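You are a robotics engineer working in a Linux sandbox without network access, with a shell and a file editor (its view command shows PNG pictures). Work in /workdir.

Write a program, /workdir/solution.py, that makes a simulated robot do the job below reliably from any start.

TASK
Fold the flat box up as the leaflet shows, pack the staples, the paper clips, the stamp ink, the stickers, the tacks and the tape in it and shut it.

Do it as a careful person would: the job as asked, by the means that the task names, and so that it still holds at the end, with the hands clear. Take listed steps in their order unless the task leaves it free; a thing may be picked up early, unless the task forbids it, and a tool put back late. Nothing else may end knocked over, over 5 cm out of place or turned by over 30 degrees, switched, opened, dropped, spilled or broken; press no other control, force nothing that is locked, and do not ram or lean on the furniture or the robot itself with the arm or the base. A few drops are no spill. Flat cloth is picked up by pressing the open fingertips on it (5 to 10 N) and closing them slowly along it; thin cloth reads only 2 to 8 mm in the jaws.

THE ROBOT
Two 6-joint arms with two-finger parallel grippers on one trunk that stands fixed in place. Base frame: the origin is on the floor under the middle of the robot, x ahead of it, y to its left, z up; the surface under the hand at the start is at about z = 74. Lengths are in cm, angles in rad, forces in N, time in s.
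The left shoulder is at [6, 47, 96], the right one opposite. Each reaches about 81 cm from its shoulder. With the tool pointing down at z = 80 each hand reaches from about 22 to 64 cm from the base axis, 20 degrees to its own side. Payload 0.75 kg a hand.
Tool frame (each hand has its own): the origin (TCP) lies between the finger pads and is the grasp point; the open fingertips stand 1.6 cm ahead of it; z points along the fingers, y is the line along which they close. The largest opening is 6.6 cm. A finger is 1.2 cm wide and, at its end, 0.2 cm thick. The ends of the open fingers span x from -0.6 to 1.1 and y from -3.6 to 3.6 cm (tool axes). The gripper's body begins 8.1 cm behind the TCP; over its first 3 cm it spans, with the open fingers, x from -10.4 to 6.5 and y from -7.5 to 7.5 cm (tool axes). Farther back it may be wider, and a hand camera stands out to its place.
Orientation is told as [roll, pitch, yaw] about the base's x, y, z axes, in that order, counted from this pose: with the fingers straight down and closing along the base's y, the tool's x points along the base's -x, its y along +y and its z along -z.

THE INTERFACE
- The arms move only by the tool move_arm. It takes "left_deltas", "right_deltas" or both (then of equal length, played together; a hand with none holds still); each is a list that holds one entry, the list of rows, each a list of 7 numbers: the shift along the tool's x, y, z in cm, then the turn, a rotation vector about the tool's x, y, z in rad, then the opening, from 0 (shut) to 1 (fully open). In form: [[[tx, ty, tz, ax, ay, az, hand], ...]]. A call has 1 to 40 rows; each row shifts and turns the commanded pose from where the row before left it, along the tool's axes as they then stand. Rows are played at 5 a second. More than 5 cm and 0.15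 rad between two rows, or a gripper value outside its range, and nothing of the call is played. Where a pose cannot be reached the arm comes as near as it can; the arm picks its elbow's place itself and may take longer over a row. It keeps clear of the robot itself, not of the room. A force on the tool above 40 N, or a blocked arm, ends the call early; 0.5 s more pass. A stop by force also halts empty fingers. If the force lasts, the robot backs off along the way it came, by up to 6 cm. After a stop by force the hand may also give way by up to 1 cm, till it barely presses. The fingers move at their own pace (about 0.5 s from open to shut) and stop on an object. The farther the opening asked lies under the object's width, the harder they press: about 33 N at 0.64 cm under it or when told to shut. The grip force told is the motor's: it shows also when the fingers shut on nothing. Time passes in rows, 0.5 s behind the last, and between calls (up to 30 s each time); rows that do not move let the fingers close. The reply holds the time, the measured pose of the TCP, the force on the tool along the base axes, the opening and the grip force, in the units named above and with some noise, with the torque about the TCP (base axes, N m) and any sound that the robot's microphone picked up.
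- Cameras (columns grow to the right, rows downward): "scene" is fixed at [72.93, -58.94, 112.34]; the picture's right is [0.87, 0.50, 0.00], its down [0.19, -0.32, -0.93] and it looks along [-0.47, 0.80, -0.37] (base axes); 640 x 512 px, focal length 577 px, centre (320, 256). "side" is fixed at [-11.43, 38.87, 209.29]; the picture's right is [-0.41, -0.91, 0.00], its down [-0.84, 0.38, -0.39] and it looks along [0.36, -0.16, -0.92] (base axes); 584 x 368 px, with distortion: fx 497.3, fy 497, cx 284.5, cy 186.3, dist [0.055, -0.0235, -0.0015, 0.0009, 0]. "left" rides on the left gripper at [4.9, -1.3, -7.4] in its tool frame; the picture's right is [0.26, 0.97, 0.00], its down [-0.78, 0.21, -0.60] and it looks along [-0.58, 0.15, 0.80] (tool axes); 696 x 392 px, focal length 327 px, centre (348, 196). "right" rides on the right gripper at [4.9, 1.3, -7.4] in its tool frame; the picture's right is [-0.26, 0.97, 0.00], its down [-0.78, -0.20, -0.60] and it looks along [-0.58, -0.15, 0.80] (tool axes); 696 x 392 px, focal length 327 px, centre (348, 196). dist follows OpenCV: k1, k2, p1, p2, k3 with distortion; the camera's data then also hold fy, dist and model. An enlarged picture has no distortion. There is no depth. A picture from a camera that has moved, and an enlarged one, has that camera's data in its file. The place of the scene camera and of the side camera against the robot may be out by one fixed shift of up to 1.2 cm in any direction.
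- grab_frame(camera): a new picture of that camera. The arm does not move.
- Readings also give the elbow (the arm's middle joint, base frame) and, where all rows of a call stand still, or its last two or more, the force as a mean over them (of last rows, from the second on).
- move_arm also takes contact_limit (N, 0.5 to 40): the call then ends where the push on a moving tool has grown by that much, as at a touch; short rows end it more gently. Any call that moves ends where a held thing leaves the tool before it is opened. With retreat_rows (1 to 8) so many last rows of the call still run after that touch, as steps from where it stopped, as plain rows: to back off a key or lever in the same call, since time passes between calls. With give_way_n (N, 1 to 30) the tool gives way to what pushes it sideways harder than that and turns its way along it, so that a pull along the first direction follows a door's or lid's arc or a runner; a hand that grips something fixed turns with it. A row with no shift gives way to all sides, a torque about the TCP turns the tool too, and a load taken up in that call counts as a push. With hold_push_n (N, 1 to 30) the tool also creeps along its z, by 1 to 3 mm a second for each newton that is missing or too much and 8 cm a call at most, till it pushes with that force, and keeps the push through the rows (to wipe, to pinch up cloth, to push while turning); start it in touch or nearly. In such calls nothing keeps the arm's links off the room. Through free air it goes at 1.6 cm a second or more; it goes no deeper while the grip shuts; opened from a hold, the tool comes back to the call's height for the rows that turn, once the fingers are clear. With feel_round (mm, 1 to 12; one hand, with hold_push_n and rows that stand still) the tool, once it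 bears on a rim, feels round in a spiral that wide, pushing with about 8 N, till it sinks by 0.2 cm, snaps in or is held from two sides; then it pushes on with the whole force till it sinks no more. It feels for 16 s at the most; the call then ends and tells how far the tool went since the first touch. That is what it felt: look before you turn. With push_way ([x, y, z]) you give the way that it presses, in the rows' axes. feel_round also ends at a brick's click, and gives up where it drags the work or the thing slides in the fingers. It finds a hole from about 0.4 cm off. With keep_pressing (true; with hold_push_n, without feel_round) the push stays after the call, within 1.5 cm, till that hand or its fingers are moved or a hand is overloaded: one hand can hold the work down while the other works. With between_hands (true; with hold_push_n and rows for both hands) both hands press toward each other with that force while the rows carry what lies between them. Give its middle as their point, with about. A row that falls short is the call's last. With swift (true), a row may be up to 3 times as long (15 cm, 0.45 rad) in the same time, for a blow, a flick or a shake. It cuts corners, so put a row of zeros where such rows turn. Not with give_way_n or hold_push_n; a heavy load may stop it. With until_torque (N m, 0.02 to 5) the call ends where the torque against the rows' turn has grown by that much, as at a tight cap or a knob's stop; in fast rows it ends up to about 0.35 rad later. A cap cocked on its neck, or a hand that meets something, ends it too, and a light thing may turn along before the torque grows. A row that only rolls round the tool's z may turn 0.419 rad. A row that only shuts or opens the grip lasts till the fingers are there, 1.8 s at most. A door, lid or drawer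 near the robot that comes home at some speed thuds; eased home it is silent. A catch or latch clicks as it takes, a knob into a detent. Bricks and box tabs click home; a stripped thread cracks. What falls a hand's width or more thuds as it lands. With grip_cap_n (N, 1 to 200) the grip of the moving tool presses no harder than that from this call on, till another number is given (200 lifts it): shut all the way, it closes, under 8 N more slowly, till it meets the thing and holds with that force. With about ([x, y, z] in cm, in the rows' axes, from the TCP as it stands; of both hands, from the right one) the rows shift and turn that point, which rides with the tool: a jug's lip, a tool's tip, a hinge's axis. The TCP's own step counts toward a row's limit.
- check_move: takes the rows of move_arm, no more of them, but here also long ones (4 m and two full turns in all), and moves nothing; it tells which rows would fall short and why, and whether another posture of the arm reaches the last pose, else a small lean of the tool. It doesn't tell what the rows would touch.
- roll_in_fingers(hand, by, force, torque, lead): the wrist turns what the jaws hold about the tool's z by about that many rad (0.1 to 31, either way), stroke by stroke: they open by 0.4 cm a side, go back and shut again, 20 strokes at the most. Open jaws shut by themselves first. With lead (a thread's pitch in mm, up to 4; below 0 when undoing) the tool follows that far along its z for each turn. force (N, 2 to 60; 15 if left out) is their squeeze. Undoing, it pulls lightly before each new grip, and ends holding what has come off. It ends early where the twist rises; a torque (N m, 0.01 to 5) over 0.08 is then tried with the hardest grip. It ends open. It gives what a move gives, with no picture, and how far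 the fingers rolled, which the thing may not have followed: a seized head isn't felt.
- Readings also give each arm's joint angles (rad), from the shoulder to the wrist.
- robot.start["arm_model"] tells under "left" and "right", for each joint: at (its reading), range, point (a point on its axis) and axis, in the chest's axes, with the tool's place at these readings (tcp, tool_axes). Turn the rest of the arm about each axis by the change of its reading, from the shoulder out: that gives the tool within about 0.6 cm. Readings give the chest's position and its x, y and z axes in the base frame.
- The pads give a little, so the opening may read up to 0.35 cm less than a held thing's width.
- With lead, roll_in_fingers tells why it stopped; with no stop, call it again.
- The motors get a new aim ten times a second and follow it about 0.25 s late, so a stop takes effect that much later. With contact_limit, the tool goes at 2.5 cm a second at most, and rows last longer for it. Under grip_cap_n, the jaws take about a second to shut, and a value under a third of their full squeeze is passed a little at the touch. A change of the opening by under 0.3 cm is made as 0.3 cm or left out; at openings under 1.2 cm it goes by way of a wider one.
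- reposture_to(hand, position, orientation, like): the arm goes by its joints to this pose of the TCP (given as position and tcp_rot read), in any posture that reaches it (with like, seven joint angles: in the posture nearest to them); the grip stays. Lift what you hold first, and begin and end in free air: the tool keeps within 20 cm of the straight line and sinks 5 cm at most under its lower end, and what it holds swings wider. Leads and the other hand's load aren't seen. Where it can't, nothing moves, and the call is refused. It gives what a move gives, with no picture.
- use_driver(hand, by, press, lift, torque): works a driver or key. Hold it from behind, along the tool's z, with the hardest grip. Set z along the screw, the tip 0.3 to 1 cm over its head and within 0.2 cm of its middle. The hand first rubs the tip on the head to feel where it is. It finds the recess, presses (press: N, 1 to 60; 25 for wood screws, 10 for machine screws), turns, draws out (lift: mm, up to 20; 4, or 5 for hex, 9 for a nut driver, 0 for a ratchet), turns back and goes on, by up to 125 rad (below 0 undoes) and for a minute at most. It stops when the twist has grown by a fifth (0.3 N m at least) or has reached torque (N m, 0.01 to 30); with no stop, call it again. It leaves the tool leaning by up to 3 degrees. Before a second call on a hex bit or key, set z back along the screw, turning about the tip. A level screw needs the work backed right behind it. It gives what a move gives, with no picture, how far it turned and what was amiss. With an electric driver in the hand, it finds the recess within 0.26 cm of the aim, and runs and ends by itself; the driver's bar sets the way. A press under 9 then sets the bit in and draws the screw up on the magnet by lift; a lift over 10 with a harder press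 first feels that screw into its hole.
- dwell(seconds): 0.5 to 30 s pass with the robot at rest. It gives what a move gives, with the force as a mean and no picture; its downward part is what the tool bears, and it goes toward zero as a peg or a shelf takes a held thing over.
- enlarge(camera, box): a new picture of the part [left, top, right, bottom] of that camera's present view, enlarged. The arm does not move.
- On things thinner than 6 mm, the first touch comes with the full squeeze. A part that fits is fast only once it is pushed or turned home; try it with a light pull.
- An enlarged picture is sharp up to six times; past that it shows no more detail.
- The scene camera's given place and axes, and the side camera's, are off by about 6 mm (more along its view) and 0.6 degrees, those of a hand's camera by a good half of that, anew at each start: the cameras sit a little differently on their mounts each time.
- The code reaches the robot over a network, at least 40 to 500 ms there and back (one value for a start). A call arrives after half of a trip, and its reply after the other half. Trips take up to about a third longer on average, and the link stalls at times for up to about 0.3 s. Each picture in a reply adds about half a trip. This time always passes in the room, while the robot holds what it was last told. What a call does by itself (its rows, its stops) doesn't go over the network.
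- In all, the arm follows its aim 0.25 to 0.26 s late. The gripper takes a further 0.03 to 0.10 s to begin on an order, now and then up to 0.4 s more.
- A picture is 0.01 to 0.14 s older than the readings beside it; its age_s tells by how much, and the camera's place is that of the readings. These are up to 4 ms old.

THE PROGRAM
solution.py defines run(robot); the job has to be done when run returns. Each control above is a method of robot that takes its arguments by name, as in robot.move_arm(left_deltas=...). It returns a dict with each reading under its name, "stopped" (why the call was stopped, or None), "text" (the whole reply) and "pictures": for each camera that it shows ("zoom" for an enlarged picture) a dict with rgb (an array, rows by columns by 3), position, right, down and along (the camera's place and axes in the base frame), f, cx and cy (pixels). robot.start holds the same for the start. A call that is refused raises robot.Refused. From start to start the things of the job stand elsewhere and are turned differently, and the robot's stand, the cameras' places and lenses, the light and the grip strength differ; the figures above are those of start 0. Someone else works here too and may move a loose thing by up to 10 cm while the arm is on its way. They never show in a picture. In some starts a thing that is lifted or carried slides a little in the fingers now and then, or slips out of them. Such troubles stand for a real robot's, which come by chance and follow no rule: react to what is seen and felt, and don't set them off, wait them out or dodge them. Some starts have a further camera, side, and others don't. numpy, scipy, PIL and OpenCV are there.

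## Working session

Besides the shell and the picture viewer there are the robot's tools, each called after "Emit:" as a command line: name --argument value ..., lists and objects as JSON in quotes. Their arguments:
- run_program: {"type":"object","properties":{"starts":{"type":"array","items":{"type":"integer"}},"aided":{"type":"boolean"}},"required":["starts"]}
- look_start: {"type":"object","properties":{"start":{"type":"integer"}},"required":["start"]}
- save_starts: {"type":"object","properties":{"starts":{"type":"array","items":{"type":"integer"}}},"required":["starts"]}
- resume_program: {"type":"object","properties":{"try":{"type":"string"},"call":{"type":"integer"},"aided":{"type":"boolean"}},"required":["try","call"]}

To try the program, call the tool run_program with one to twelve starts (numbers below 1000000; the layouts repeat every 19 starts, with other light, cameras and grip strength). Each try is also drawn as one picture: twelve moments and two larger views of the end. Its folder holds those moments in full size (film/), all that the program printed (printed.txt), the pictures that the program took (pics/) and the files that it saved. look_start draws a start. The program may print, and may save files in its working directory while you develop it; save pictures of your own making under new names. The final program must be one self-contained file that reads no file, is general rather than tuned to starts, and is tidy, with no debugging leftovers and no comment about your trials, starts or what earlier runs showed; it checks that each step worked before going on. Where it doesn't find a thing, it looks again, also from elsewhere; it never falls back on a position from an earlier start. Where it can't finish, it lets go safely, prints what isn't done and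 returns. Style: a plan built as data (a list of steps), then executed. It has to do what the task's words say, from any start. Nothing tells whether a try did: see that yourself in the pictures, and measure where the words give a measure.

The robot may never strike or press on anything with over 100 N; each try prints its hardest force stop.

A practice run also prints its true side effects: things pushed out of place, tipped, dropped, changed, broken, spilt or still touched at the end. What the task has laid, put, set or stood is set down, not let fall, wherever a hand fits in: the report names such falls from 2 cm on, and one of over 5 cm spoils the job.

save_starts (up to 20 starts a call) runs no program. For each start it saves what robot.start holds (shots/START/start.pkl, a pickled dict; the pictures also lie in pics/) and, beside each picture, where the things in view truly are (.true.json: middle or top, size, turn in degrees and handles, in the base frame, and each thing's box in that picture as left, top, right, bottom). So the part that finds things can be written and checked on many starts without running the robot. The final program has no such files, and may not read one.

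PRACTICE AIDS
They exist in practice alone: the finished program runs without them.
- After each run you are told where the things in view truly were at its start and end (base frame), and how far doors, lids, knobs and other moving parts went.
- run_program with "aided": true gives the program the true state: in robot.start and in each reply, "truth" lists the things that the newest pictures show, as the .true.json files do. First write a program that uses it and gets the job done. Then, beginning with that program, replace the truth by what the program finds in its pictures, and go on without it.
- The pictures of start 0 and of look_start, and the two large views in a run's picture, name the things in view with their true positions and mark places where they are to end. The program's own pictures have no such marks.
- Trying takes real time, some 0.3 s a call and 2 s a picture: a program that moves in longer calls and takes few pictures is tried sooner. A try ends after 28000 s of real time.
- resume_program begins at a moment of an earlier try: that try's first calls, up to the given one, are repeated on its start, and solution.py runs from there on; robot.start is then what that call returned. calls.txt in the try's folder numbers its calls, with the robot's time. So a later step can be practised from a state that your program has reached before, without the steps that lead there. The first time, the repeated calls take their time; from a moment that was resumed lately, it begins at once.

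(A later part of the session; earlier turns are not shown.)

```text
truly, at the start (base frame, cm): flat box middle [47.1, 18.3, 74.1], turned -6.0 degrees; staples middle [70.0, -18.8, 75.3], turned 125.0 degrees; flat box inside top [47.1, 18.5, 74.3], turned -6.0 degrees; paper clips middle [65.2, -11.4, 75.4], turned 118.0 degrees; stamp ink middle [63.4, -23.0, 75.7], turned 124.0 degrees; stickers middle [58.6, -15.6, 75.3], turned 120.0 degrees; tacks middle [56.8, -27.2, 75.4], turned 127.0 degrees; tape middle [52.1, -19.7, 75.3], turned 119.0 degrees; flat box left front ear middle [33.3, 8.4, 74.1], turned to -0.0 degrees (shut 90.0, open 0.0); flat box left side middle [34.4, 19.6, 74.1], turned to 0.0 degrees (shut 90.0, open 0.0); flat box front wall middle [46.0, 7.1, 74.1], turned to -0.0 degrees (shut 90.0, open 0.0); flat box wall top middle [45.7, 4.1, 74.1], turned to -0.0 degrees (shut 90.0, open 0.0); flat box inner wall middle [45.4, 1.2, 74.1], turned to -0.0 degrees (shut 90.0, open 0.0); flat box left back ear middle [35.5, 30.8, 74.1], turned to 0.0 degrees (shut 90.0, open 0.0); flat box back wall middle [48.2, 29.6, 74.1], turned to -0.0 degrees (shut 90.0, open 0.0); grey goods tray middle [61.0, -19.3, 74.6], turned 122.0 degrees
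truly, at the end (base frame, cm): flat box middle [37.9, 15.2, 74.1], turned 2.0 degrees; staples middle [43.4, 12.6, 75.2], turned -179.0 degrees; flat box inside top [37.9, 15.4, 74.3], turned 2.0 degrees; paper clips middle [32.1, 12.4, 75.3], turned -179.0 degrees; stamp ink middle [37.8, 18.6, 75.6], turned -178.0 degrees; stickers middle [43.2, 18.0, 75.2], turned -88.0 degrees; tacks middle [31.5, 18.4, 75.3], turned -178.0 degrees; tape middle [38.1, 13.1, 75.2], turned 124.0 degrees; flat box left back ear middle [30.5, 23.4, 76.8], turned to 89.5 degrees (shut 90.0, open 0.0); flat box back wall middle [37.7, 24.0, 76.8], turned to 87.7 degrees (shut 90.0, open 0.0); flat box right back ear middle [44.9, 23.8, 76.8], turned to 89.5 degrees (shut 90.0, open 0.0); flat box lid middle [37.9, 15.9, 79.2], turned to 94.0 degrees (shut 90.0, open 0.0); flat box left lid wing middle [28.4, 15.4, 77.1], turned to 94.3 degrees (shut 90.0, open 0.0); flat box left side middle [27.8, 14.9, 76.8], turned to 90.4 degrees (shut 90.0, open 0.0); flat box right lid wing middle [47.5, 15.9, 77.1], turned to 92.0 degrees (shut 90.0, open 0.0); flat box right side middle [48.1, 15.5, 76.8], turned to 89.6 degrees (shut 90.0, open 0.0)
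truly, parts that move: flat box left front ear turns from 90 (shut) to 0 (open) degrees: -0 at the start, -48.2 to 158.4 on the way, 89.6 at the end; flat box left side turns from 90 (shut) to 0 (open) degrees: 0 at the start, 0 to 153.9 on the way, 90.4 at the end; flat box front wall turns from 90 (shut) to 0 (open) degrees: -0 at the start, -0.2 to 90.5 on the way, 89.5 at the end; flat box wall top turns from 90 (shut) to 0 (open) degrees: -0 at the start, -0.1 to 100.2 on the way, 80.6 at the end; flat box inner wall turns from 90 (shut) to 0 (open) degrees: -0 at the start, -0 to 109.6 on the way, 98.5 at the end; flat box left back ear turns from 90 (shut) to 0 (open) degrees: 0 at the start, -48.4 to 155.3 on the way, 89.5 at the end; flat box back wall turns from 90 (shut) to 0 (open) degrees: -0 at the start, -1.7 to 90.5 on the way, 87.7 at the end; flat box left lid wing turns from 90 (shut) to 0 (open) degrees: 0 at the start, 0 to 161.2 on the way, 94.3 at the end
Trying to raise the left side: the left hand was stopped on its way.
Trying to pack the tacks: the thing is not between the fingers as it was seen.

start 95: the program ran to its end; ended at 1885 s after 1135 calls; force stops 4, the hardest at 52 N; side effects: none; picture: runs/128_start95/film.png
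truly, at the start (base frame, cm): flat box middle [36.0, 30.8, 74.1], turned -7.0 degrees; staples middle [36.6, -4.2, 75.3], turned -112.0 degrees; flat box inside top [36.0, 30.9, 74.3], turned -7.0 degrees; paper clips middle [32.8, -12.1, 75.4], turned -119.0 degrees; stamp ink middle [43.6, -7.5, 75.7], turned -113.0 degrees; stickers middle [39.9, -15.5, 75.3], turned -117.0 degrees; tacks middle [50.7, -10.9, 75.4], turned -110.0 degrees; tape middle [46.9, -18.8, 75.3], turned -118.0 degrees; flat box wall top middle [34.1, 16.6, 74.1], turned to -0.0 degrees (shut 90.0, open 0.0); flat box front wall middle [34.5, 19.5, 74.1], turned to -0.0 degrees (shut 90.0, open 0.0); flat box inner wall middle [33.8, 13.7, 74.1], turned to -0.0 degrees (shut 90.0, open 0.0); flat box right front ear middle [47.2, 18.0, 74.1], turned to -0.0 degrees (shut 90.0, open 0.0); grey goods tray middle [41.7, -11.5, 74.6], turned -115.0 degrees; flat box right side middle [48.7, 29.1, 74.1], turned to 0.0 degrees (shut 90.0, open 0.0); flat box left front ear middle [21.8, 21.2, 74.1], turned to -0.0 degrees (shut 90.0, open 0.0); flat box left side middle [23.2, 32.4, 74.1], turned to 0.0 degrees (shut 90.0, open 0.0)
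truly, at the end (base frame, cm): flat box middle [36.7, 16.7, 74.1], turned -21.0 degrees; staples middle [40.2, 11.6, 75.2], turned -22.0 degrees; flat box inside top [36.8, 16.8, 74.3], turned -21.0 degrees; paper clips middle [30.4, 15.8, 75.3], turned 159.0 degrees; stamp ink middle [37.3, 19.5, 75.6], turned 159.0 degrees; stickers middle [43.0, 16.4, 75.2], turned -112.0 degrees; tacks middle [32.1, 21.6, 75.3], turned 159.0 degrees; tape middle [36.1, 14.1, 75.2], turned -138.0 degrees; flat box lid flap middle [43.9, 35.5, 92.2], turned to 58.4 degrees (shut 90.0, open 0.0); flat box left lid wing middle [33.3, 34.9, 84.4], turned to 89.6 degrees (shut 90.0, open 0.0); flat box lid middle [42.9, 33.0, 83.1], turned to 42.4 degrees (shut 90.0, open 0.0); flat box left back ear middle [32.9, 26.9, 76.8], turned to 91.3 degrees (shut 90.0, open 0.0); flat box right lid wing middle [51.7, 27.9, 84.4], turned to 82.8 degrees (shut 90.0, open 0.0); flat box back wall middle [40.7, 27.1, 75.0], turned to 19.6 degrees (shut 90.0, open 0.0); flat box left side middle [27.2, 20.3, 76.8], turned to 90.0 degrees (shut 90.0, open 0.0); flat box right back ear middle [46.4, 21.8, 76.9], turned to 91.0 degrees (shut 90.0, open 0.0)
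truly, parts that move: flat box wall top turns from 90 (shut) to 0 (open) degrees: -0 at the start, -0.1 to 100.4 on the way, 81.2 at the end; flat box front wall turns from 90 (shut) to 0 (open) degrees: -0 at the start, -0.3 to 91 on the way, 89.5 at the end; flat box inner wall turns from 90 (shut) to 0 (open) degrees: -0 at the start, -0 to 110.1 on the way, 97.9 at the end; flat box right front ear turns from 90 (shut) to 0 (open) degrees: -0 at the start, -75.7 to 158.7 on the way, 89.8 at the end; flat box right side turns from 90 (shut) to 0 (open) degrees: 0 at the start, 0 to 160.1 on the way, 89.2 at the end; flat box left front ear turns from 90 (shut) to 0 (open) degrees: -0 at the start, -39.7 to 156.7 on the way, 89.6 at the end; flat box left side turns from 90 (shut) to 0 (open) degrees: 0 at the start, 0 to 151.2 on the way, 90 at the end; flat box left back ear turns from 90 (shut) to 0 (open) degrees: 0 at the start, -40 to 157.7 on the way, 91.3 at the end
Trying to shut the lid: the right hand was stopped on its way.
Trying to shut the lid: the left hand was stopped on its way.
Trying to shut the lid: the left hand was stopped on its way.
Trying to shut the lid: the left hand was stopped on its way.

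start 100: the program ran to its end; ended at 1790 s after 1088 calls; force stops 0; side effects: none; picture: runs/128_start100/film.png
truly, at the start (base frame, cm): flat box middle [37.8, 17.2, 74.1], turned 6.0 degrees; staples middle [47.7, -12.1, 75.3], turned 173.0 degrees; flat box inside top [37.8, 17.3, 74.3], turned 6.0 degrees; paper clips middle [39.0, -10.6, 75.4], turned 166.0 degrees; stamp ink middle [46.4, -19.8, 75.7], turned 172.0 degrees; stickers middle [37.7, -18.3, 75.3], turned 168.0 degrees; tacks middle [45.1, -27.5, 75.4], turned 175.0 degrees; tape middle [36.4, -26.0, 75.3], turned 167.0 degrees; flat box front wall middle [39.0, 5.9, 74.1], turned to -0.0 degrees (shut 90.0, open 0.0); flat box wall top middle [39.4, 2.9, 74.1], turned to -0.0 degrees (shut 90.0, open 0.0); flat box inner wall middle [39.7, 0.0, 74.1], turned to -0.0 degrees (shut 90.0, open 0.0); flat box left front ear middle [26.3, 4.6, 74.1], turned to -0.0 degrees (shut 90.0, open 0.0); flat box left side middle [25.0, 15.8, 74.1], turned to -0.0 degrees (shut 90.0, open 0.0); flat box right front ear middle [51.7, 7.4, 74.1], turned to -0.0 degrees (shut 90.0, open 0.0); grey goods tray middle [42.0, -19.0, 74.6], turned 170.0 degrees; flat box right side middle [50.5, 18.6, 74.1], turned to 0.0 degrees (shut 90.0, open 0.0)
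truly, at the end (base frame, cm): flat box middle [36.2, 17.6, 74.1], turned 4.0 degrees; staples middle [42.0, 15.0, 75.2], turned -176.0 degrees; flat box inside top [36.2, 17.8, 74.3], turned 4.0 degrees; paper clips middle [30.9, 14.9, 75.3], turned -176.0 degrees; stamp ink middle [35.8, 21.0, 75.6], turned -176.0 degrees; stickers middle [41.6, 20.5, 75.2], turned -177.0 degrees; tacks middle [29.8, 20.4, 75.3], turned -176.0 degrees; tape middle [36.8, 15.2, 75.2], turned 169.0 degrees; flat box back wall middle [35.6, 26.3, 76.8], turned to 88.6 degrees (shut 90.0, open 0.0); flat box left back ear middle [28.4, 25.4, 76.8], turned to 89.5 degrees (shut 90.0, open 0.0); grey goods tray middle [42.0, -19.0, 74.6], turned 170.0 degrees; flat box lid middle [36.1, 18.2, 79.2], turned to 93.2 degrees (shut 90.0, open 0.0); flat box left lid wing middle [26.8, 17.2, 77.1], turned to 97.2 degrees (shut 90.0, open 0.0); flat box left side middle [26.0, 16.8, 76.8], turned to 89.5 degrees (shut 90.0, open 0.0); flat box right lid wing middle [45.6, 18.6, 77.1], turned to 96.9 degrees (shut 90.0, open 0.0); flat box right side middle [46.3, 18.3, 76.8], turned to 89.5 degrees (shut 90.0, open 0.0)
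truly, parts that move: flat box front wall turns from 90 (shut) to 0 (open) degrees: -0 at the start, -0.2 to 90.7 on the way, 89.5 at the end; flat box wall top turns from 90 (shut) to 0 (open) degrees: -0 at the start, -0.1 to 97.8 on the way, 81.4 at the end; flat box inner wall turns from 90 (shut) to 0 (open) degrees: -0 at the start, -0 to 108.8 on the way, 97.7 at the end; flat box left front ear turns from 90 (shut) to 0 (open) degrees: -0 at the start, -63.1 to 156 on the way, 89.6 at the end; flat box left side turns from 90 (shut) to 0 (open) degrees: -0 at the start, -0 to 158.2 on the way, 89.5 at the end; flat box right front ear turns from 90 (shut) to 0 (open) degrees: -0 at the start, -28.3 to 158.5 on the way, 89.6 at the end; flat box right side turns from 90 (shut) to 0 (open) degrees: 0 at the start, 0 to 148.3 on the way, 89.5 at the end; flat box left back ear turns from 90 (shut) to 0 (open) degrees: 0 at the start, -63.4 to 153.4 on the way, 89.5 at the end
Trying to roll the inner wall over the ears: the right hand was stopped on its way.

start 101: the program ran to its end; ended at 1680 s after 1046 calls; force stops 0; side effects: none; picture: runs/128_start101/film.png
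truly, at the start (base frame, cm): flat box middle [36.4, 30.9, 74.1], turned 19.0 degrees; staples middle [51.4, 1.3, 75.3], turned -179.0 degrees; flat box inside top [36.3, 31.1, 74.3], turned 19.0 degrees; paper clips middle [42.6, 1.7, 75.4], turned 174.0 degrees; stamp ink middle [51.2, -6.4, 75.7], turned -180.0 degrees; stickers middle [42.4, -6.1, 75.3], turned 176.0 degrees; tacks middle [50.9, -14.2, 75.4], turned -177.0 degrees; tape middle [42.1, -13.9, 75.3], turned 175.0 degrees; flat box front wall middle [40.1, 20.2, 74.1], turned to -0.0 degrees (shut 90.0, open 0.0); flat box wall top middle [41.0, 17.4, 74.1], turned to -0.0 degrees (shut 90.0, open 0.0); flat box right front ear middle [52.1, 24.5, 74.1], turned to -0.0 degrees (shut 90.0, open 0.0); flat box right side middle [48.5, 35.1, 74.1], turned to 0.0 degrees (shut 90.0, open 0.0); flat box inner wall middle [42.0, 14.6, 74.1], turned to -0.0 degrees (shut 90.0, open 0.0); flat box leaflet middle [65.0, 30.5, 87.3], turned -85.0 degrees; flat box left front ear middle [28.0, 16.1, 74.1], turned to -0.0 degrees (shut 90.0, open 0.0); flat box left side middle [24.2, 26.7, 74.1], turned to 0.0 degrees (shut 90.0, open 0.0)
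truly, at the end (base frame, cm): flat box middle [36.9, 16.4, 74.1], turned 9.0 degrees; staples middle [42.9, 14.3, 75.2], turned -170.0 degrees; flat box inside top [36.9, 16.6, 74.3], turned 9.0 degrees; paper clips middle [31.7, 12.9, 75.3], turned -172.0 degrees; stamp ink middle [35.5, 20.3, 75.6], turned -170.0 degrees; stickers middle [42.1, 20.1, 75.2], turned -171.0 degrees; tacks middle [36.6, 15.6, 75.3], turned -171.0 degrees; tape middle [40.8, 17.7, 76.3], turned 87.0 degrees; flat box back wall middle [35.5, 25.1, 76.8], turned to 87.8 degrees (shut 90.0, open 0.0); flat box left back ear middle [28.4, 23.5, 76.8], turned to 89.5 degrees (shut 90.0, open 0.0); flat box lid middle [36.8, 17.1, 79.1], turned to 94.5 degrees (shut 90.0, open 0.0); flat box left lid wing middle [27.5, 15.3, 77.1], turned to 96.8 degrees (shut 90.0, open 0.0); flat box left side middle [26.9, 14.7, 76.8], turned to 90.0 degrees (shut 90.0, open 0.0); flat box right lid wing middle [46.2, 18.4, 77.1], turned to 97.4 degrees (shut 90.0, open 0.0); flat box right side middle [46.9, 18.1, 76.8], turned to 89.7 degrees (shut 90.0, open 0.0); flat box leaflet middle [65.1, 30.5, 87.3], turned -85.0 degrees
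truly, parts that move: flat box front wall turns from 90 (shut) to 0 (open) degrees: -0 at the start, -0.2 to 90.6 on the way, 89.5 at the end; flat box wall top turns from 90 (shut) to 0 (open) degrees: -0 at the start, -0.1 to 98.3 on the way, 80.7 at the end; flat box right front ear turns from 90 (shut) to 0 (open) degrees: -0 at the start, -36.6 to 155.1 on the way, 89.6 at the end; flat box right side turns from 90 (shut) to 0 (open) degrees: 0 at the start, 0 to 150.5 on the way, 89.7 at the end; flat box inner wall turns from 90 (shut) to 0 (open) degrees: -0 at the start, -0.1 to 113.2 on the way, 98.4 at the end; flat box left front ear turns from 90 (shut) to 0 (open) degrees: -0 at the start, -65.2 to 159.9 on the way, 89.6 at the end; flat box left side turns from 90 (shut) to 0 (open) degrees: 0 at the start, 0 to 156.2 on the way, 90 at the end; flat box left back ear turns from 90 (shut) to 0 (open) degrees: 0 at the start, -65.2 to 158.4 on the way, 89.5 at the end
Trying to pack the tape: the left hand was stopped on its way.

start 103: the program ran to its end; ended at 930 s after 571 calls; force stops 4, the hardest at 45 N; side effects: none; picture: runs/128_start103/film.png
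truly, at the start (base frame, cm): flat box middle [33.1, 28.9, 74.1], turned -6.0 degrees; staples middle [46.1, -12.0, 75.3], turned 85.0 degrees; flat box inside top [33.1, 29.0, 74.3], turned -6.0 degrees; paper clips middle [47.4, -3.3, 75.4], turned 78.0 degrees; stamp ink middle [38.4, -10.9, 75.7], turned 84.0 degrees; stickers middle [39.7, -2.2, 75.3], turned 80.0 degrees; tacks middle [30.7, -9.8, 75.4], turned 87.0 degrees; tape middle [32.0, -1.1, 75.3], turned 79.0 degrees; flat box front wall middle [31.9, 17.6, 74.1], turned to -0.0 degrees (shut 90.0, open 0.0); flat box right front ear middle [44.6, 16.3, 74.1], turned to -0.0 degrees (shut 90.0, open 0.0); flat box right side middle [45.8, 27.5, 74.1], turned to 0.0 degrees (shut 90.0, open 0.0); flat box wall top middle [31.5, 14.6, 74.1], turned to -0.0 degrees (shut 90.0, open 0.0); flat box inner wall middle [31.2, 11.7, 74.1], turned to -0.0 degrees (shut 90.0, open 0.0); grey goods tray middle [39.0, -6.6, 74.6], turned 82.0 degrees; flat box back wall middle [34.3, 40.1, 74.1], turned to -0.0 degrees (shut 90.0, open 0.0); flat box right back ear middle [47.1, 38.7, 74.1], turned to 0.0 degrees (shut 90.0, open 0.0)
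truly, at the end (base frame, cm): flat box middle [40.3, 19.7, 74.1], turned 0.0 degrees; staples middle [46.1, -12.0, 75.3], turned 85.0 degrees; flat box inside top [40.3, 19.9, 74.3], turned 0.0 degrees; paper clips middle [47.4, -3.3, 75.4], turned 78.0 degrees; stamp ink middle [38.4, -10.9, 75.7], turned 84.0 degrees; stickers middle [39.7, -2.2, 75.3], turned 80.0 degrees; tacks middle [30.7, -9.8, 75.4], turned 87.0 degrees; tape middle [32.0, -1.1, 75.3], turned 79.0 degrees; flat box left back ear middle [33.0, 28.1, 76.9], turned to 88.8 degrees (shut 90.0, open 0.0); flat box left lid wing middle [28.6, 42.2, 74.2], turned to 0.2 degrees (shut 90.0, open 0.0); flat box lid middle [40.4, 41.8, 74.1], turned to 0.0 degrees (shut 90.0, open 0.0); flat box back wall middle [40.3, 31.0, 74.1], turned to -0.0 degrees (shut 90.0, open 0.0); flat box right back ear middle [47.5, 28.0, 76.8], turned to 89.2 degrees (shut 90.0, open 0.0); flat box lid flap middle [40.5, 52.2, 74.2], turned to 0.1 degrees (shut 90.0, open 0.0); flat box left side middle [30.0, 19.7, 76.8], turned to 87.5 degrees (shut 90.0, open 0.0); flat box right lid wing middle [52.2, 42.1, 74.2], turned to 0.3 degrees (shut 90.0, open 0.0)
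truly, parts that move: flat box front wall turns from 90 (shut) to 0 (open) degrees: -0 at the start, -0.2 to 91.3 on the way, 52.7 at the end; flat box right front ear turns from 90 (shut) to 0 (open) degrees: -0 at the start, -78.9 to 158.9 on the way, 88.9 at the end; flat box right side turns from 90 (shut) to 0 (open) degrees: 0 at the start, 0 to 161.7 on the way, 90.2 at the end; flat box wall top turns from 90 (shut) to 0 (open) degrees: -0 at the start, -0.2 to 102.2 on the way, 57.4 at the end; flat box inner wall turns from 90 (shut) to 0 (open) degrees: -0 at the start, -0 to 77.8 on the way, 48 at the end; flat box back wall turns from 90 (shut) to 0 (open) degrees: -0 at the start, -1.2 to 0.5 on the way, -0 at the end; flat box right back ear turns from 90 (shut) to 0 (open) degrees: 0 at the start, -78.9 to 156 on the way, 89.2 at the end; flat box left side turns from 90 (shut) to 0 (open) degrees: -0 at the start, -0 to 146.7 on the way, 87.5 at the end
Trying to raise the right side: the left hand was stopped on its way.
Trying to roll the inner wall over the ears: the left hand was stopped on its way.
Trying to roll the inner wall over the ears: the left hand was stopped on its way.
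Trying to roll the inner wall over the ears: the left hand was stopped on its way.

start 104: the program ran to its end; ended at 1622 s after 1042 calls; force stops 0; side effects: none; picture: runs/128_start104/film.png
truly, at the start (base frame, cm): flat box middle [31.2, 30.9, 74.1], turned 18.0 degrees; staples middle [32.9, -6.7, 75.3], turned -47.0 degrees; flat box inside top [31.2, 31.1, 74.3], turned 18.0 degrees; paper clips middle [38.6, -13.4, 75.4], turned -54.0 degrees; stamp ink middle [38.8, -1.6, 75.7], turned -48.0 degrees; stickers middle [44.5, -8.3, 75.3], turned -52.0 degrees; tacks middle [44.8, 3.4, 75.4], turned -45.0 degrees; tape middle [50.5, -3.3, 75.3], turned -53.0 degrees; flat box leaflet middle [60.7, 38.2, 87.3], turned -91.0 degrees; flat box right side middle [43.4, 34.9, 74.1], turned to 0.0 degrees (shut 90.0, open 0.0); flat box right back ear middle [39.9, 45.6, 74.1], turned to 0.0 degrees (shut 90.0, open 0.0); flat box right front ear middle [46.9, 24.2, 74.1], turned to -0.0 degrees (shut 90.0, open 0.0); flat box back wall middle [27.7, 41.7, 74.1], turned to -0.0 degrees (shut 90.0, open 0.0); flat box front wall middle [34.7, 20.1, 74.1], turned to -0.0 degrees (shut 90.0, open 0.0); flat box right lid wing middle [35.5, 55.9, 74.1], turned to 0.0 degrees (shut 90.0, open 0.0); grey goods tray middle [41.7, -5.0, 74.6], turned -50.0 degrees
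truly, at the end (base frame, cm): flat box middle [35.5, 18.6, 74.1], turned 11.0 degrees; staples middle [40.8, 16.6, 75.2], turned 10.0 degrees; flat box inside top [35.5, 18.8, 74.3], turned 11.0 degrees; paper clips middle [30.8, 15.1, 75.3], turned 11.0 degrees; stamp ink middle [34.3, 22.1, 75.6], turned 12.0 degrees; stickers middle [40.7, 22.3, 75.2], turned 11.0 degrees; tacks middle [28.9, 20.5, 75.3], turned 12.0 degrees; tape middle [42.3, 17.2, 77.0], turned -47.0 degrees; flat box back wall middle [33.8, 27.2, 76.8], turned to 87.8 degrees (shut 90.0, open 0.0); flat box left back ear middle [26.9, 25.4, 76.8], turned to 89.5 degrees (shut 90.0, open 0.0); flat box lid middle [35.4, 19.3, 79.1], turned to 94.5 degrees (shut 90.0, open 0.0); flat box left lid wing middle [26.1, 17.3, 77.1], turned to 95.9 degrees (shut 90.0, open 0.0); flat box right lid wing middle [44.7, 20.9, 77.1], turned to 97.1 degrees (shut 90.0, open 0.0); flat box left side middle [25.6, 16.7, 76.8], turned to 90.3 degrees (shut 90.0, open 0.0); flat box right side middle [45.5, 20.6, 76.8], turned to 89.7 degrees (shut 90.0, open 0.0); flat box leaflet middle [60.7, 38.2, 87.3], turned -91.0 degrees
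truly, parts that move: flat box right side turns from 90 (shut) to 0 (open) degrees: 0 at the start, 0 to 154.2 on the way, 89.7 at the end; flat box right back ear turns from 90 (shut) to 0 (open) degrees: 0 at the start, -56.8 to 157.3 on the way, 89.5 at the end; flat box right front ear turns from 90 (shut) to 0 (open) degrees: -0 at the start, -56.7 to 153.9 on the way, 89.6 at the end; flat box back wall turns from 90 (shut) to 0 (open) degrees: -0 at the start, -1.7 to 90.5 on the way, 87.8 at the end; flat box front wall turns from 90 (shut) to 0 (open) degrees: -0 at the start, -0.2 to 91.2 on the way, 89.5 at the end; flat box right lid wing turns from 90 (shut) to 0 (open) degrees: 0 at the start, 0 to 166.8 on the way, 97.1 at the end; flat box left side turns from 90 (shut) to 0 (open) degrees: 0 at the start, 0 to 147.2 on the way, 90.3 at the end; flat box left back ear turns from 90 (shut) to 0 (open) degrees: 0 at the start, -29.2 to 158.1 on the way, 89.5 at the end
Trying to roll the inner wall over the ears: the right hand was stopped on its way.
Trying to roll the inner wall over the ears: the right hand was stopped on its way.
Trying to pack the stamp ink: the left hand was stopped on its way.

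start 105: the program ran to its end; ended at 2170 s after 1144 calls; force stops 0; side effects: none; picture: runs/128_start105/film.png
truly, at the start (base frame, cm): flat box middle [38.7, 32.9, 74.1], turned 6.0 degrees; staples middle [53.9, -7.8, 75.3], turned 138.0 degrees; flat box inside top [38.7, 33.0, 74.3], turned 6.0 degrees; paper clips middle [47.8, -1.5, 75.4], turned 131.0 degrees; stamp ink middle [48.4, -13.3, 75.7], turned 137.0 degrees; stickers middle [42.2, -7.0, 75.3], turned 133.0 degrees; tacks middle [42.8, -18.8, 75.4], turned 140.0 degrees; tape middle [36.6, -12.5, 75.3], turned 132.0 degrees; flat box wall top middle [40.2, 18.6, 74.1], turned to -0.0 degrees (shut 90.0, open 0.0); flat box front wall middle [39.9, 21.6, 74.1], turned to -0.0 degrees (shut 90.0, open 0.0); flat box inner wall middle [40.6, 15.7, 74.1], turned to -0.0 degrees (shut 90.0, open 0.0); flat box left front ear middle [27.2, 20.3, 74.1], turned to -0.0 degrees (shut 90.0, open 0.0); flat box right front ear middle [52.6, 23.1, 74.1], turned to -0.0 degrees (shut 90.0, open 0.0); grey goods tray middle [45.3, -10.2, 74.6], turned 135.0 degrees; flat box left side middle [25.9, 31.4, 74.1], turned to 0.0 degrees (shut 90.0, open 0.0); flat box right side middle [51.4, 34.3, 74.1], turned to 0.0 degrees (shut 90.0, open 0.0)
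truly, at the end (base frame, cm): flat box middle [38.0, 14.7, 74.1], turned 10.0 degrees; staples middle [44.0, 12.3, 75.2], turned -171.0 degrees; flat box inside top [37.9, 14.9, 74.3], turned 10.0 degrees; paper clips middle [32.2, 11.4, 75.3], turned -171.0 degrees; stickers middle [43.0, 17.8, 75.2], turned -169.0 degrees; tacks middle [37.3, 14.2, 75.3], turned -171.0 degrees; tape middle [32.2, 16.8, 75.2], turned 149.0 degrees; flat box back wall middle [36.5, 23.4, 76.8], turned to 87.8 degrees (shut 90.0, open 0.0); flat box left back ear middle [29.4, 21.7, 76.8], turned to 89.5 degrees (shut 90.0, open 0.0); flat box right back ear middle [43.7, 24.2, 76.8], turned to 89.5 degrees (shut 90.0, open 0.0); flat box lid middle [37.8, 15.4, 79.1], turned to 94.5 degrees (shut 90.0, open 0.0); flat box left lid wing middle [28.4, 13.5, 77.0], turned to 92.6 degrees (shut 90.0, open 0.0); flat box left side middle [27.9, 13.0, 76.8], turned to 89.6 degrees (shut 90.0, open 0.0); flat box right lid wing middle [47.3, 16.8, 77.0], turned to 92.9 degrees (shut 90.0, open 0.0); flat box right side middle [48.0, 16.4, 76.8], turned to 89.6 degrees (shut 90.0, open 0.0); grey goods tray middle [45.3, -10.2, 74.6], turned 135.0 degrees
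truly, parts that move: flat box wall top turns from 90 (shut) to 0 (open) degrees: -0 at the start, -0 to 100.4 on the way, 81.6 at the end; flat box front wall turns from 90 (shut) to 0 (open) degrees: -0 at the start, -0.2 to 90.6 on the way, 89.5 at the end; flat box inner wall turns from 90 (shut) to 0 (open) degrees: -0 at the start, -0 to 108.7 on the way, 97.5 at the end; flat box left front ear turns from 90 (shut) to 0 (open) degrees: -0 at the start, -27.8 to 158.4 on the way, 89.6 at the end; flat box right front ear turns from 90 (shut) to 0 (open) degrees: -0 at the start, -21.3 to 157.5 on the way, 89.6 at the end; flat box left side turns from 90 (shut) to 0 (open) degrees: 0 at the start, 0 to 146.1 on the way, 89.6 at the end; flat box right side turns from 90 (shut) to 0 (open) degrees: 0 at the start, 0 to 145.6 on the way, 89.6 at the end; flat box left back ear turns from 90 (shut) to 0 (open) degrees: 0 at the start, -27.7 to 159.1 on the way, 89.5 at the end
Trying to roll the inner wall over the ears: the right hand was stopped on its way.
Trying to shut the lid: the box is not seen clearly.
Trying to shut the lid: the box is not seen clearly.
Trying to shut the lid: the box is not seen clearly.

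start 107: the program ran to its end; ended at 1559 s after 1023 calls; force stops 0; side effects: none; picture: runs/128_start107/film.png
truly, at the start (base frame, cm): flat box middle [40.3, 22.2, 74.1], turned -16.0 degrees; staples middle [36.6, -9.5, 75.3], turned -97.0 degrees; flat box inside top [40.4, 22.3, 74.3], turned -16.0 degrees; paper clips middle [35.1, -18.1, 75.4], turned -104.0 degrees; stamp ink middle [44.3, -10.8, 75.7], turned -98.0 degrees; stickers middle [42.8, -19.4, 75.3], turned -102.0 degrees; tacks middle [52.0, -12.1, 75.4], turned -95.0 degrees; tape middle [50.5, -20.8, 75.3], turned -103.0 degrees; flat box wall top middle [36.5, 8.4, 74.1], turned to -0.0 degrees (shut 90.0, open 0.0); flat box inner wall middle [35.7, 5.5, 74.1], turned to -0.0 degrees (shut 90.0, open 0.0); flat box front wall middle [37.3, 11.2, 74.1], turned to -0.0 degrees (shut 90.0, open 0.0); flat box left front ear middle [25.0, 14.7, 74.1], turned to -0.0 degrees (shut 90.0, open 0.0); flat box right front ear middle [49.7, 7.9, 74.1], turned to -0.0 degrees (shut 90.0, open 0.0); flat box left side middle [28.0, 25.6, 74.1], turned to 0.0 degrees (shut 90.0, open 0.0); grey goods tray middle [43.5, -15.1, 74.6], turned -100.0 degrees; flat box right side middle [52.7, 18.7, 74.1], turned to 0.0 degrees (shut 90.0, open 0.0)
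truly, at the end (base frame, cm): flat box middle [38.9, 11.6, 74.1], turned 5.0 degrees; staples middle [44.6, 9.4, 75.2], turned 6.0 degrees; paper clips middle [34.0, 8.6, 75.3], turned -175.0 degrees; stamp ink middle [38.5, 14.9, 75.6], turned 5.0 degrees; stickers middle [44.4, 14.7, 75.2], turned -85.0 degrees; tacks middle [33.0, 14.3, 75.3], turned 6.0 degrees; tape middle [39.3, 9.4, 75.2], turned -96.0 degrees; flat box back wall middle [38.1, 20.3, 76.8], turned to 87.8 degrees (shut 90.0, open 0.0); flat box left back ear middle [31.0, 19.2, 76.7], turned to 89.5 degrees (shut 90.0, open 0.0); grey goods tray middle [43.5, -15.1, 74.6], turned -100.0 degrees; flat box right back ear middle [45.3, 20.6, 76.8], turned to 89.5 degrees (shut 90.0, open 0.0); flat box lid middle [38.9, 12.3, 79.1], turned to 94.5 degrees (shut 90.0, open 0.0); flat box left lid wing middle [29.4, 11.1, 77.1], turned to 95.2 degrees (shut 90.0, open 0.0); flat box left side middle [28.9, 10.6, 76.8], turned to 91.2 degrees (shut 90.0, open 0.0); flat box right lid wing middle [48.3, 12.9, 77.1], turned to 96.9 degrees (shut 90.0, open 0.0); flat box right side middle [49.0, 12.5, 76.8], turned to 89.8 degrees (shut 90.0, open 0.0)
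truly, parts that move: flat box wall top turns from 90 (shut) to 0 (open) degrees: -0 at the start, -0.1 to 102 on the way, 80.2 at the end; flat box inner wall turns from 90 (shut) to 0 (open) degrees: -0 at the start, -0 to 109.6 on the way, 98.9 at the end; flat box front wall turns from 90 (shut) to 0 (open) degrees: -0 at the start, -0.2 to 90.7 on the way, 89.6 at the end; flat box left front ear turns from 90 (shut) to 0 (open) degrees: -0 at the start, -78.8 to 157.7 on the way, 89.6 at the end; flat box right front ear turns from 90 (shut) to 0 (open) degrees: -0 at the start, -78.9 to 152.5 on the way, 89.6 at the end; flat box left side turns from 90 (shut) to 0 (open) degrees: 0 at the start, 0 to 161.3 on the way, 91.2 at the end; flat box right side turns from 90 (shut) to 0 (open) degrees: 0 at the start, 0 to 161.7 on the way, 89.8 at the end; flat box left back ear turns from 90 (shut) to 0 (open) degrees: 0 at the start, -78.9 to 158 on the way, 89.5 at the end

start 109: the program ran to its end; ended at 1903 s after 967 calls; force stops 0; side effects: none; picture: runs/128_start109/film.png
truly, at the start (base frame, cm): flat box middle [28.2, 28.9, 74.1], turned -18.0 degrees; staples middle [40.4, -17.6, 75.3], turned 46.0 degrees; flat box inside top [28.3, 29.1, 74.3], turned -18.0 degrees; paper clips middle [46.8, -11.6, 75.4], turned 39.0 degrees; stamp ink middle [35.1, -11.8, 75.7], turned 45.0 degrees; stickers middle [41.5, -5.9, 75.3], turned 41.0 degrees; tacks middle [29.8, -6.1, 75.4], turned 48.0 degrees; tape middle [36.2, -0.1, 75.3], turned 40.0 degrees; grey goods tray middle [38.3, -8.9, 74.6], turned 43.0 degrees; flat box right front ear middle [36.9, 14.3, 74.1], turned to -0.0 degrees (shut 90.0, open 0.0); flat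 box front wall middle [24.7, 18.1, 74.1], turned to -0.0 degrees (shut 90.0, open 0.0); flat box wall top middle [23.8, 15.3, 74.1], turned to -0.0 degrees (shut 90.0, open 0.0); flat box inner wall middle [22.9, 12.5, 74.1], turned to -0.0 degrees (shut 90.0, open 0.0); flat box right side middle [40.4, 25.0, 74.1], turned to 0.0 degrees (shut 90.0, open 0.0); flat box left side middle [16.0, 32.9, 74.1], turned to 0.0 degrees (shut 90.0, open 0.0); flat box right back ear middle [43.9, 35.7, 74.1], turned to 0.0 degrees (shut 90.0, open 0.0)
truly, at the end (base frame, cm): flat box middle [35.0, 15.5, 74.1], turned 11.0 degrees; staples middle [41.2, 13.7, 75.2], turned -169.0 degrees; flat box inside top [35.0, 15.7, 74.3], turned 11.0 degrees; paper clips middle [29.9, 12.2, 75.3], turned 10.0 degrees; stamp ink middle [33.9, 18.8, 75.6], turned -169.0 degrees; stickers middle [40.0, 19.3, 75.2], turned 100.0 degrees; tacks middle [28.3, 17.5, 75.3], turned 10.0 degrees; flat box back wall middle [33.4, 24.1, 76.8], turned to 87.8 degrees (shut 90.0, open 0.0); flat box right back ear middle [40.6, 25.0, 76.8], turned to 89.6 degrees (shut 90.0, open 0.0); flat box left back ear middle [26.4, 22.4, 76.8], turned to 89.6 degrees (shut 90.0, open 0.0); flat box lid middle [34.9, 16.2, 79.1], turned to 94.5 degrees (shut 90.0, open 0.0); flat box leaflet middle [58.8, 34.9, 87.3], turned -95.0 degrees; flat box right lid wing middle [44.2, 17.7, 77.1], turned to 96.9 degrees (shut 90.0, open 0.0); flat box left lid wing middle [25.6, 14.2, 77.1], turned to 96.9 degrees (shut 90.0, open 0.0); grey goods tray middle [38.3, -8.9, 74.6], turned 43.0 degrees; flat box right side middle [45.0, 17.4, 76.8], turned to 89.7 degrees (shut 90.0, open 0.0)
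truly, parts that move: flat box right front ear turns from 90 (shut) to 0 (open) degrees: -0 at the start, -70.1 to 156.2 on the way, 89.6 at the end; flat box front wall turns from 90 (shut) to 0 (open) degrees: -0 at the start, -0.2 to 90.7 on the way, 89.6 at the end; flat box wall top turns from 90 (shut) to 0 (open) degrees: -0 at the start, -0.3 to 101.6 on the way, 79.9 at the end; flat box inner wall turns from 90 (shut) to 0 (open) degrees: -0 at the start, -0 to 111.2 on the way, 99.2 at the end; flat box right side turns from 90 (shut) to 0 (open) degrees: 0 at the start, 0 to 157.8 on the way, 89.7 at the end; flat box left side turns from 90 (shut) to 0 (open) degrees: 0 at the start, 0 to 158.1 on the way, 89.7 at the end; flat box right back ear turns from 90 (shut) to 0 (open) degrees: 0 at the start, -70.1 to 155.7 on the way, 89.6 at the end; flat box back wall turns from 90 (shut) to 0 (open) degrees: -0 at the start, -1.1 to 90.5 on the way, 87.8 at the end
```

```bash
cd /workdir && cat sumry.sh && echo ---- 95 && sed -n '/stand back wall/,$p' runs/128_start95/log.txt | cut -c1-420 && echo ---- 103 && sed -n '/front wall\/0/,$p' runs/128_start103/log.txt | cut -c1-420
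```

```text
#!/bin/bash
# usage: sumry.sh runnumber -> troubles and outcome per start
for d in /workdir/runs/$1_*; do echo "== $(basename $d) $(grep -c . $d/log.txt) $(tail -2 $d/log.txt | tr '\n' ' ' | tail -c 130)"; awk '/^#/{s=$1" "$2" "$3" "$4} /TROUBLE/{print "   ",s,$0}' $d/log.txt | cut -c1-140 | head -${2:-4}; grep -o '<<#[0-9]* [^>]*\(force\|thud\|reach\)[^>]*>>' $d/log.txt | cut -c1-110 | head -3; done
---- 95
#928 stand back wall/0 35.5,21.1,3 err=0.2,0.3,0.1 BW=0(0) LID=0(-0) 
  slide [35.51 21.08  2.61] -> [39.26 15.08  1.61] margin -0.1 -> 3.4
.
#939 stand back wall/0 39.2,15.3,1 BW=0(-0) LID=0(0) 
   lifted 20.3,16.1 F=1,-2 o=3.5  RW=92 FLAP=57 ..
#969 stand back wall/1 39.3,15.1,1 err=0.4,0.4,0.1 BW=39(41) LID=18(15)  @969 
#969 shut lid/0 39.3,15.1,1 err=0.4,0.4,0.1 BW=39(41) LID=18(15) 
   over 5.7,5.9 F=8,6 o=6.6 db=0.1,-0.7,0 IW=99 BW=90 LID=68 
   ready -9.4,11.8 F=2,-2 o=0.0   <<#997 stopped in row 4 (right hand): the force on the tool passed its limit at 46 N >> 
  !! TROUBLE the right hand was stopped on its way
{drift right [-0.1   0.15 -0.01]} {drift left [-0.19 -0.48 -0.03]} .
#1010 shut lid/1 39.8,14.3,2 err=0.3,0.4,0.2 BW=48 LID=48(46) 
  slide [39.79 14.29  2.12] -> [33.29 18.29 -8.88] margin 1.2 -> 3.0
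..
#1023 shut lid/1 33.3,17.9,-9 err=0.3,0.4,-0.1 BW=12(12) LID=43(40) FLAP=47(59) <<#1036 stopped in row 14 (left hand): the force on the tool passed its limit at 52 N >> 
  !! TROUBLE the left hand was stopped on its way
{drift right [-0.02  0.57  0.18]} {drift left [-0.37 -0.01 -0.1 ]} ..
#1052 shut lid/2 35.5,17.0,-11 err=0.2,0.3,0.0 BW=20(20) LID=43(42) FLAP=98(59) 
  slide [ 35.48  16.95 -11.44] -> [ 34.98  17.95 -13.44] margin 2.0 -> 3.0
..
#1065 shut lid/2 34.9,18.2,-14 err=0.3,0.4,-0.1 BW=19 LID=41(42) <<#1079 stopped in row 14 (left hand): the force on the tool passed its limit at 50 N >> 
  !! TROUBLE the left hand was stopped on its way
{drift right [0.17 0.38 0.06]} {drift left [-0.32  0.   -0.41]} ..
#1094 shut lid/3 36.8,17.2,-14 err=0.4,0.5,0.5 BW=20(20) LID=43(42) 
  slide [ 36.83  17.2  -14.07] -> [ 35.83  17.2  -16.07] margin 2.5 -> 3.0
.
#1105 shut lid/3 35.8,17.2,-17 err=0.3,0.5,0.1 BW=19 LID=42 <<#1116 stopped in row 14 (left hand): the force on the tool passed its limit at 42 N >> 
  !! TROUBLE the left hand was stopped on its way
{drift right [ 0.24 -0.16  0.25]} {drift left [-0.19 -0.04  0.04]} ..
#1131 shut lid/4 37.2,16.6,-21 err=0.4,0.4,0.3 BW=19(20) LID=43(42) 
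FAILED shut the lid the left hand was stopped on its way
t 1884.8
---- 103
#340 front wall/0 42.9,34.2,0 err=0.2,-0.3,0.2 FW=0(-0) WT=0(9) IW=16(9) 
  slide [42.95 34.19  0.44] -> [32.45 27.19  0.44] margin -inf -> 1.5
.
#351 front wall/0 33.0,27.2,1 err=0.3,-0.2,0.1 FW=0(0) WT=0(9) IW=17(9) {drift right [ 0.   -0.08 -0.3 ]} 
   under -19.7,0.6 F=-4,4 o=0.0  IW=9 WT=9 LS=87 RS=90 
   half -17.1,5.7 F=-2,-4 o=0.0  IW=19 WT=23 FW=18 
   up -7.5,9.4 F=-6,1 o=0.0  FW=86 ..
#372 front wall/1 33.1,27.2,1 err=0.4,-0.3,0.3 FW=44(45) WT=12(12) IW=10(11)  @372 
#372 crease top of/0 33.1,27.2,1 err=0.4,-0.3,0.3 FW=44(45) WT=12(12) IW=10(11) 
   hold -12.3,3.4 F=-1,8 o=0.4 db=-0.4,0.2,0 WT=19 IW=11 FW=44 RFE=92 
   held -12.9,2.7 F=-1,6 o=0.3 db=-0.1,0.7,0 WT=102 FW=25 
   off -11.2,10.2 F=-2,-1 o=3.0 db=-0.5,0.4,0 WT=57 FW=35 ..
#391 crease top of/1 32.8,27.2,0 err=0.2,-0.3,0.2 FW=34(35) WT=51(57) IW=17(8)  @391 
#391 roll inner wall/0 32.8,27.2,0 err=0.2,-0.3,0.2 FW=34(35) WT=51(57) IW=17(8) 
  slide [32.78 27.22  0.22] -> [39.78 24.22 -3.78] margin -3.9 -> 1.4
.
#402 roll inner wall/0 39.9,24.2,-4 err=0.3,-0.2,0.4 FW=35(35) WT=50(57) IW=18(8) 
   over -6.8,3.6 F=-4,10 o=3.6 db=-0.2,0.9,0 WT=98 FW=90 IW=26 LS=90 
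   beside -7.3,4.7 F=-2,-1 o=3.3 db=-0.0,0.9,0  <<#426 stopped in row 4 (right hand): the held thing left the tool>> {left read-aim [-0.28 -0.03 -0.35] F [-1.3, -0.4, 3.7]} {right read-aim [ 1.62 -0.51  0.3 ] F [0.9, 1.2, 0.8]} 
   pinched -8.4,1.0 F=-3,9 o=2.5 db=-0.7,-0.6,0 IW=64 {drift right [ 0.27 -0.03  0.19]} {drift left [-0.03  0.05 -0.35]} ..
#442 roll inner wall/1 39.2,23.7,-5 err=0.3,-0.2,0.4 FW=52(52) WT=56(57) IW=51(48) 
  slide [39.25 23.72 -5.18] -> [40.   20.72 -1.18] margin 0.7 -> 2.5
.
#453 roll inner wall/1 39.9,20.3,-1 err=0.2,-0.4,0.4 FW=54(52) WT=56(57) IW=51(48) 
   over -6.7,4.6 F=-7,15 o=3.6 db=0.0,1.0,0 LFE=118 WT=54 IW=53 
   beside -7.8,5.5 F=-3,2 o=3.3 db=0.1,0.9,0 LFE=115 <<#478 stopped in row 3 (right hand): the held thing left the tool>> {left read-aim [-0.29 -0.39  1.04] F [-2.1, 0.8, 3.0]} {right read-aim [-0.9   0.3  -3.43] F [-0.3, -0.9, 0.3]} <<#480 stopped in row 7 (left hand): the force on the tool passed its limit at 45 N >> 
  !! TROUBLE the left hand was stopped on its way
{drift right [-0.    0.01 -0.06]} {drift left [ 0.38 -0.05  0.1 ]} .
#490 roll inner wall/2 40.0,20.7,0 FW=52(52) WT=59(57) IW=48(48) 
   over -6.7,4.6 F=-10,19 o=3.7 db=0.1,1.1,0 LFE=120 
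   beside -7.5,5.3 F=-3,3 o=3.3 db=0.3,0.7,0 LFE=115 <<#513 stopped in row 3 (right hand): the held thing left the tool>> {left read-aim [-0.39 -0.72  1.39] F [-1.2, 1.3, 3.7]} {right read-aim [-0.89  0.52 -3.74] F [0.1, -1.0, 0.7]} <<#515 stopped in row 7 (left hand): the force on the tool passed its limit at 42 N >> 
  !! TROUBLE the left hand was stopped on its way
{drift right [-0.15 -0.13  0.  ]} {drift left [-0.01 -0.06 -0.21]} .
#525 roll inner wall/3 40.6,21.3,1 err=0.3,-0.2,-0.0 FW=52(53) WT=61(57) IW=45(48) 
  slide [40.56 21.29  1.2 ] -> [40.06 20.29 -0.8 ] margin 2.1 -> 2.6
.
#536 roll inner wall/3 40.1,19.8,-0 err=0.2,-0.3,0.5 FW=54(52) WT=61(57) IW=45(48) 
   over -6.7,4.6 F=-10,19 o=3.7 db=0.1,1.0,0 LFE=120 
   beside -7.8,5.4 F=-4,2 o=3.2 db=0.3,0.8,0 LFE=116 <<#558 stopped in row 3 (right hand): the held thing left the tool>> {left read-aim [-0.43 -0.62  1.26] F [-1.1, 0.2, 3.2]} {right read-aim [-0.98  0.35 -3.27] F [-0.5, -0.6, 0.0]} <<#560 stopped in row 7 (left hand): the force on the tool passed its limit at 42 N >> 
  !! TROUBLE the left hand was stopped on its way
{drift right [-0.21 -0.05 -0.1 ]} {drift left [ 0.15  0.01 -0.01]} .
#570 roll inner wall/4 40.6,20.2,1 err=0.3,-0.3,0.2 FW=52(53) WT=60(57) IW=45(48) 
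FAILED roll the inner wall over the ears the left hand was stopped on its way
t 929.5
```

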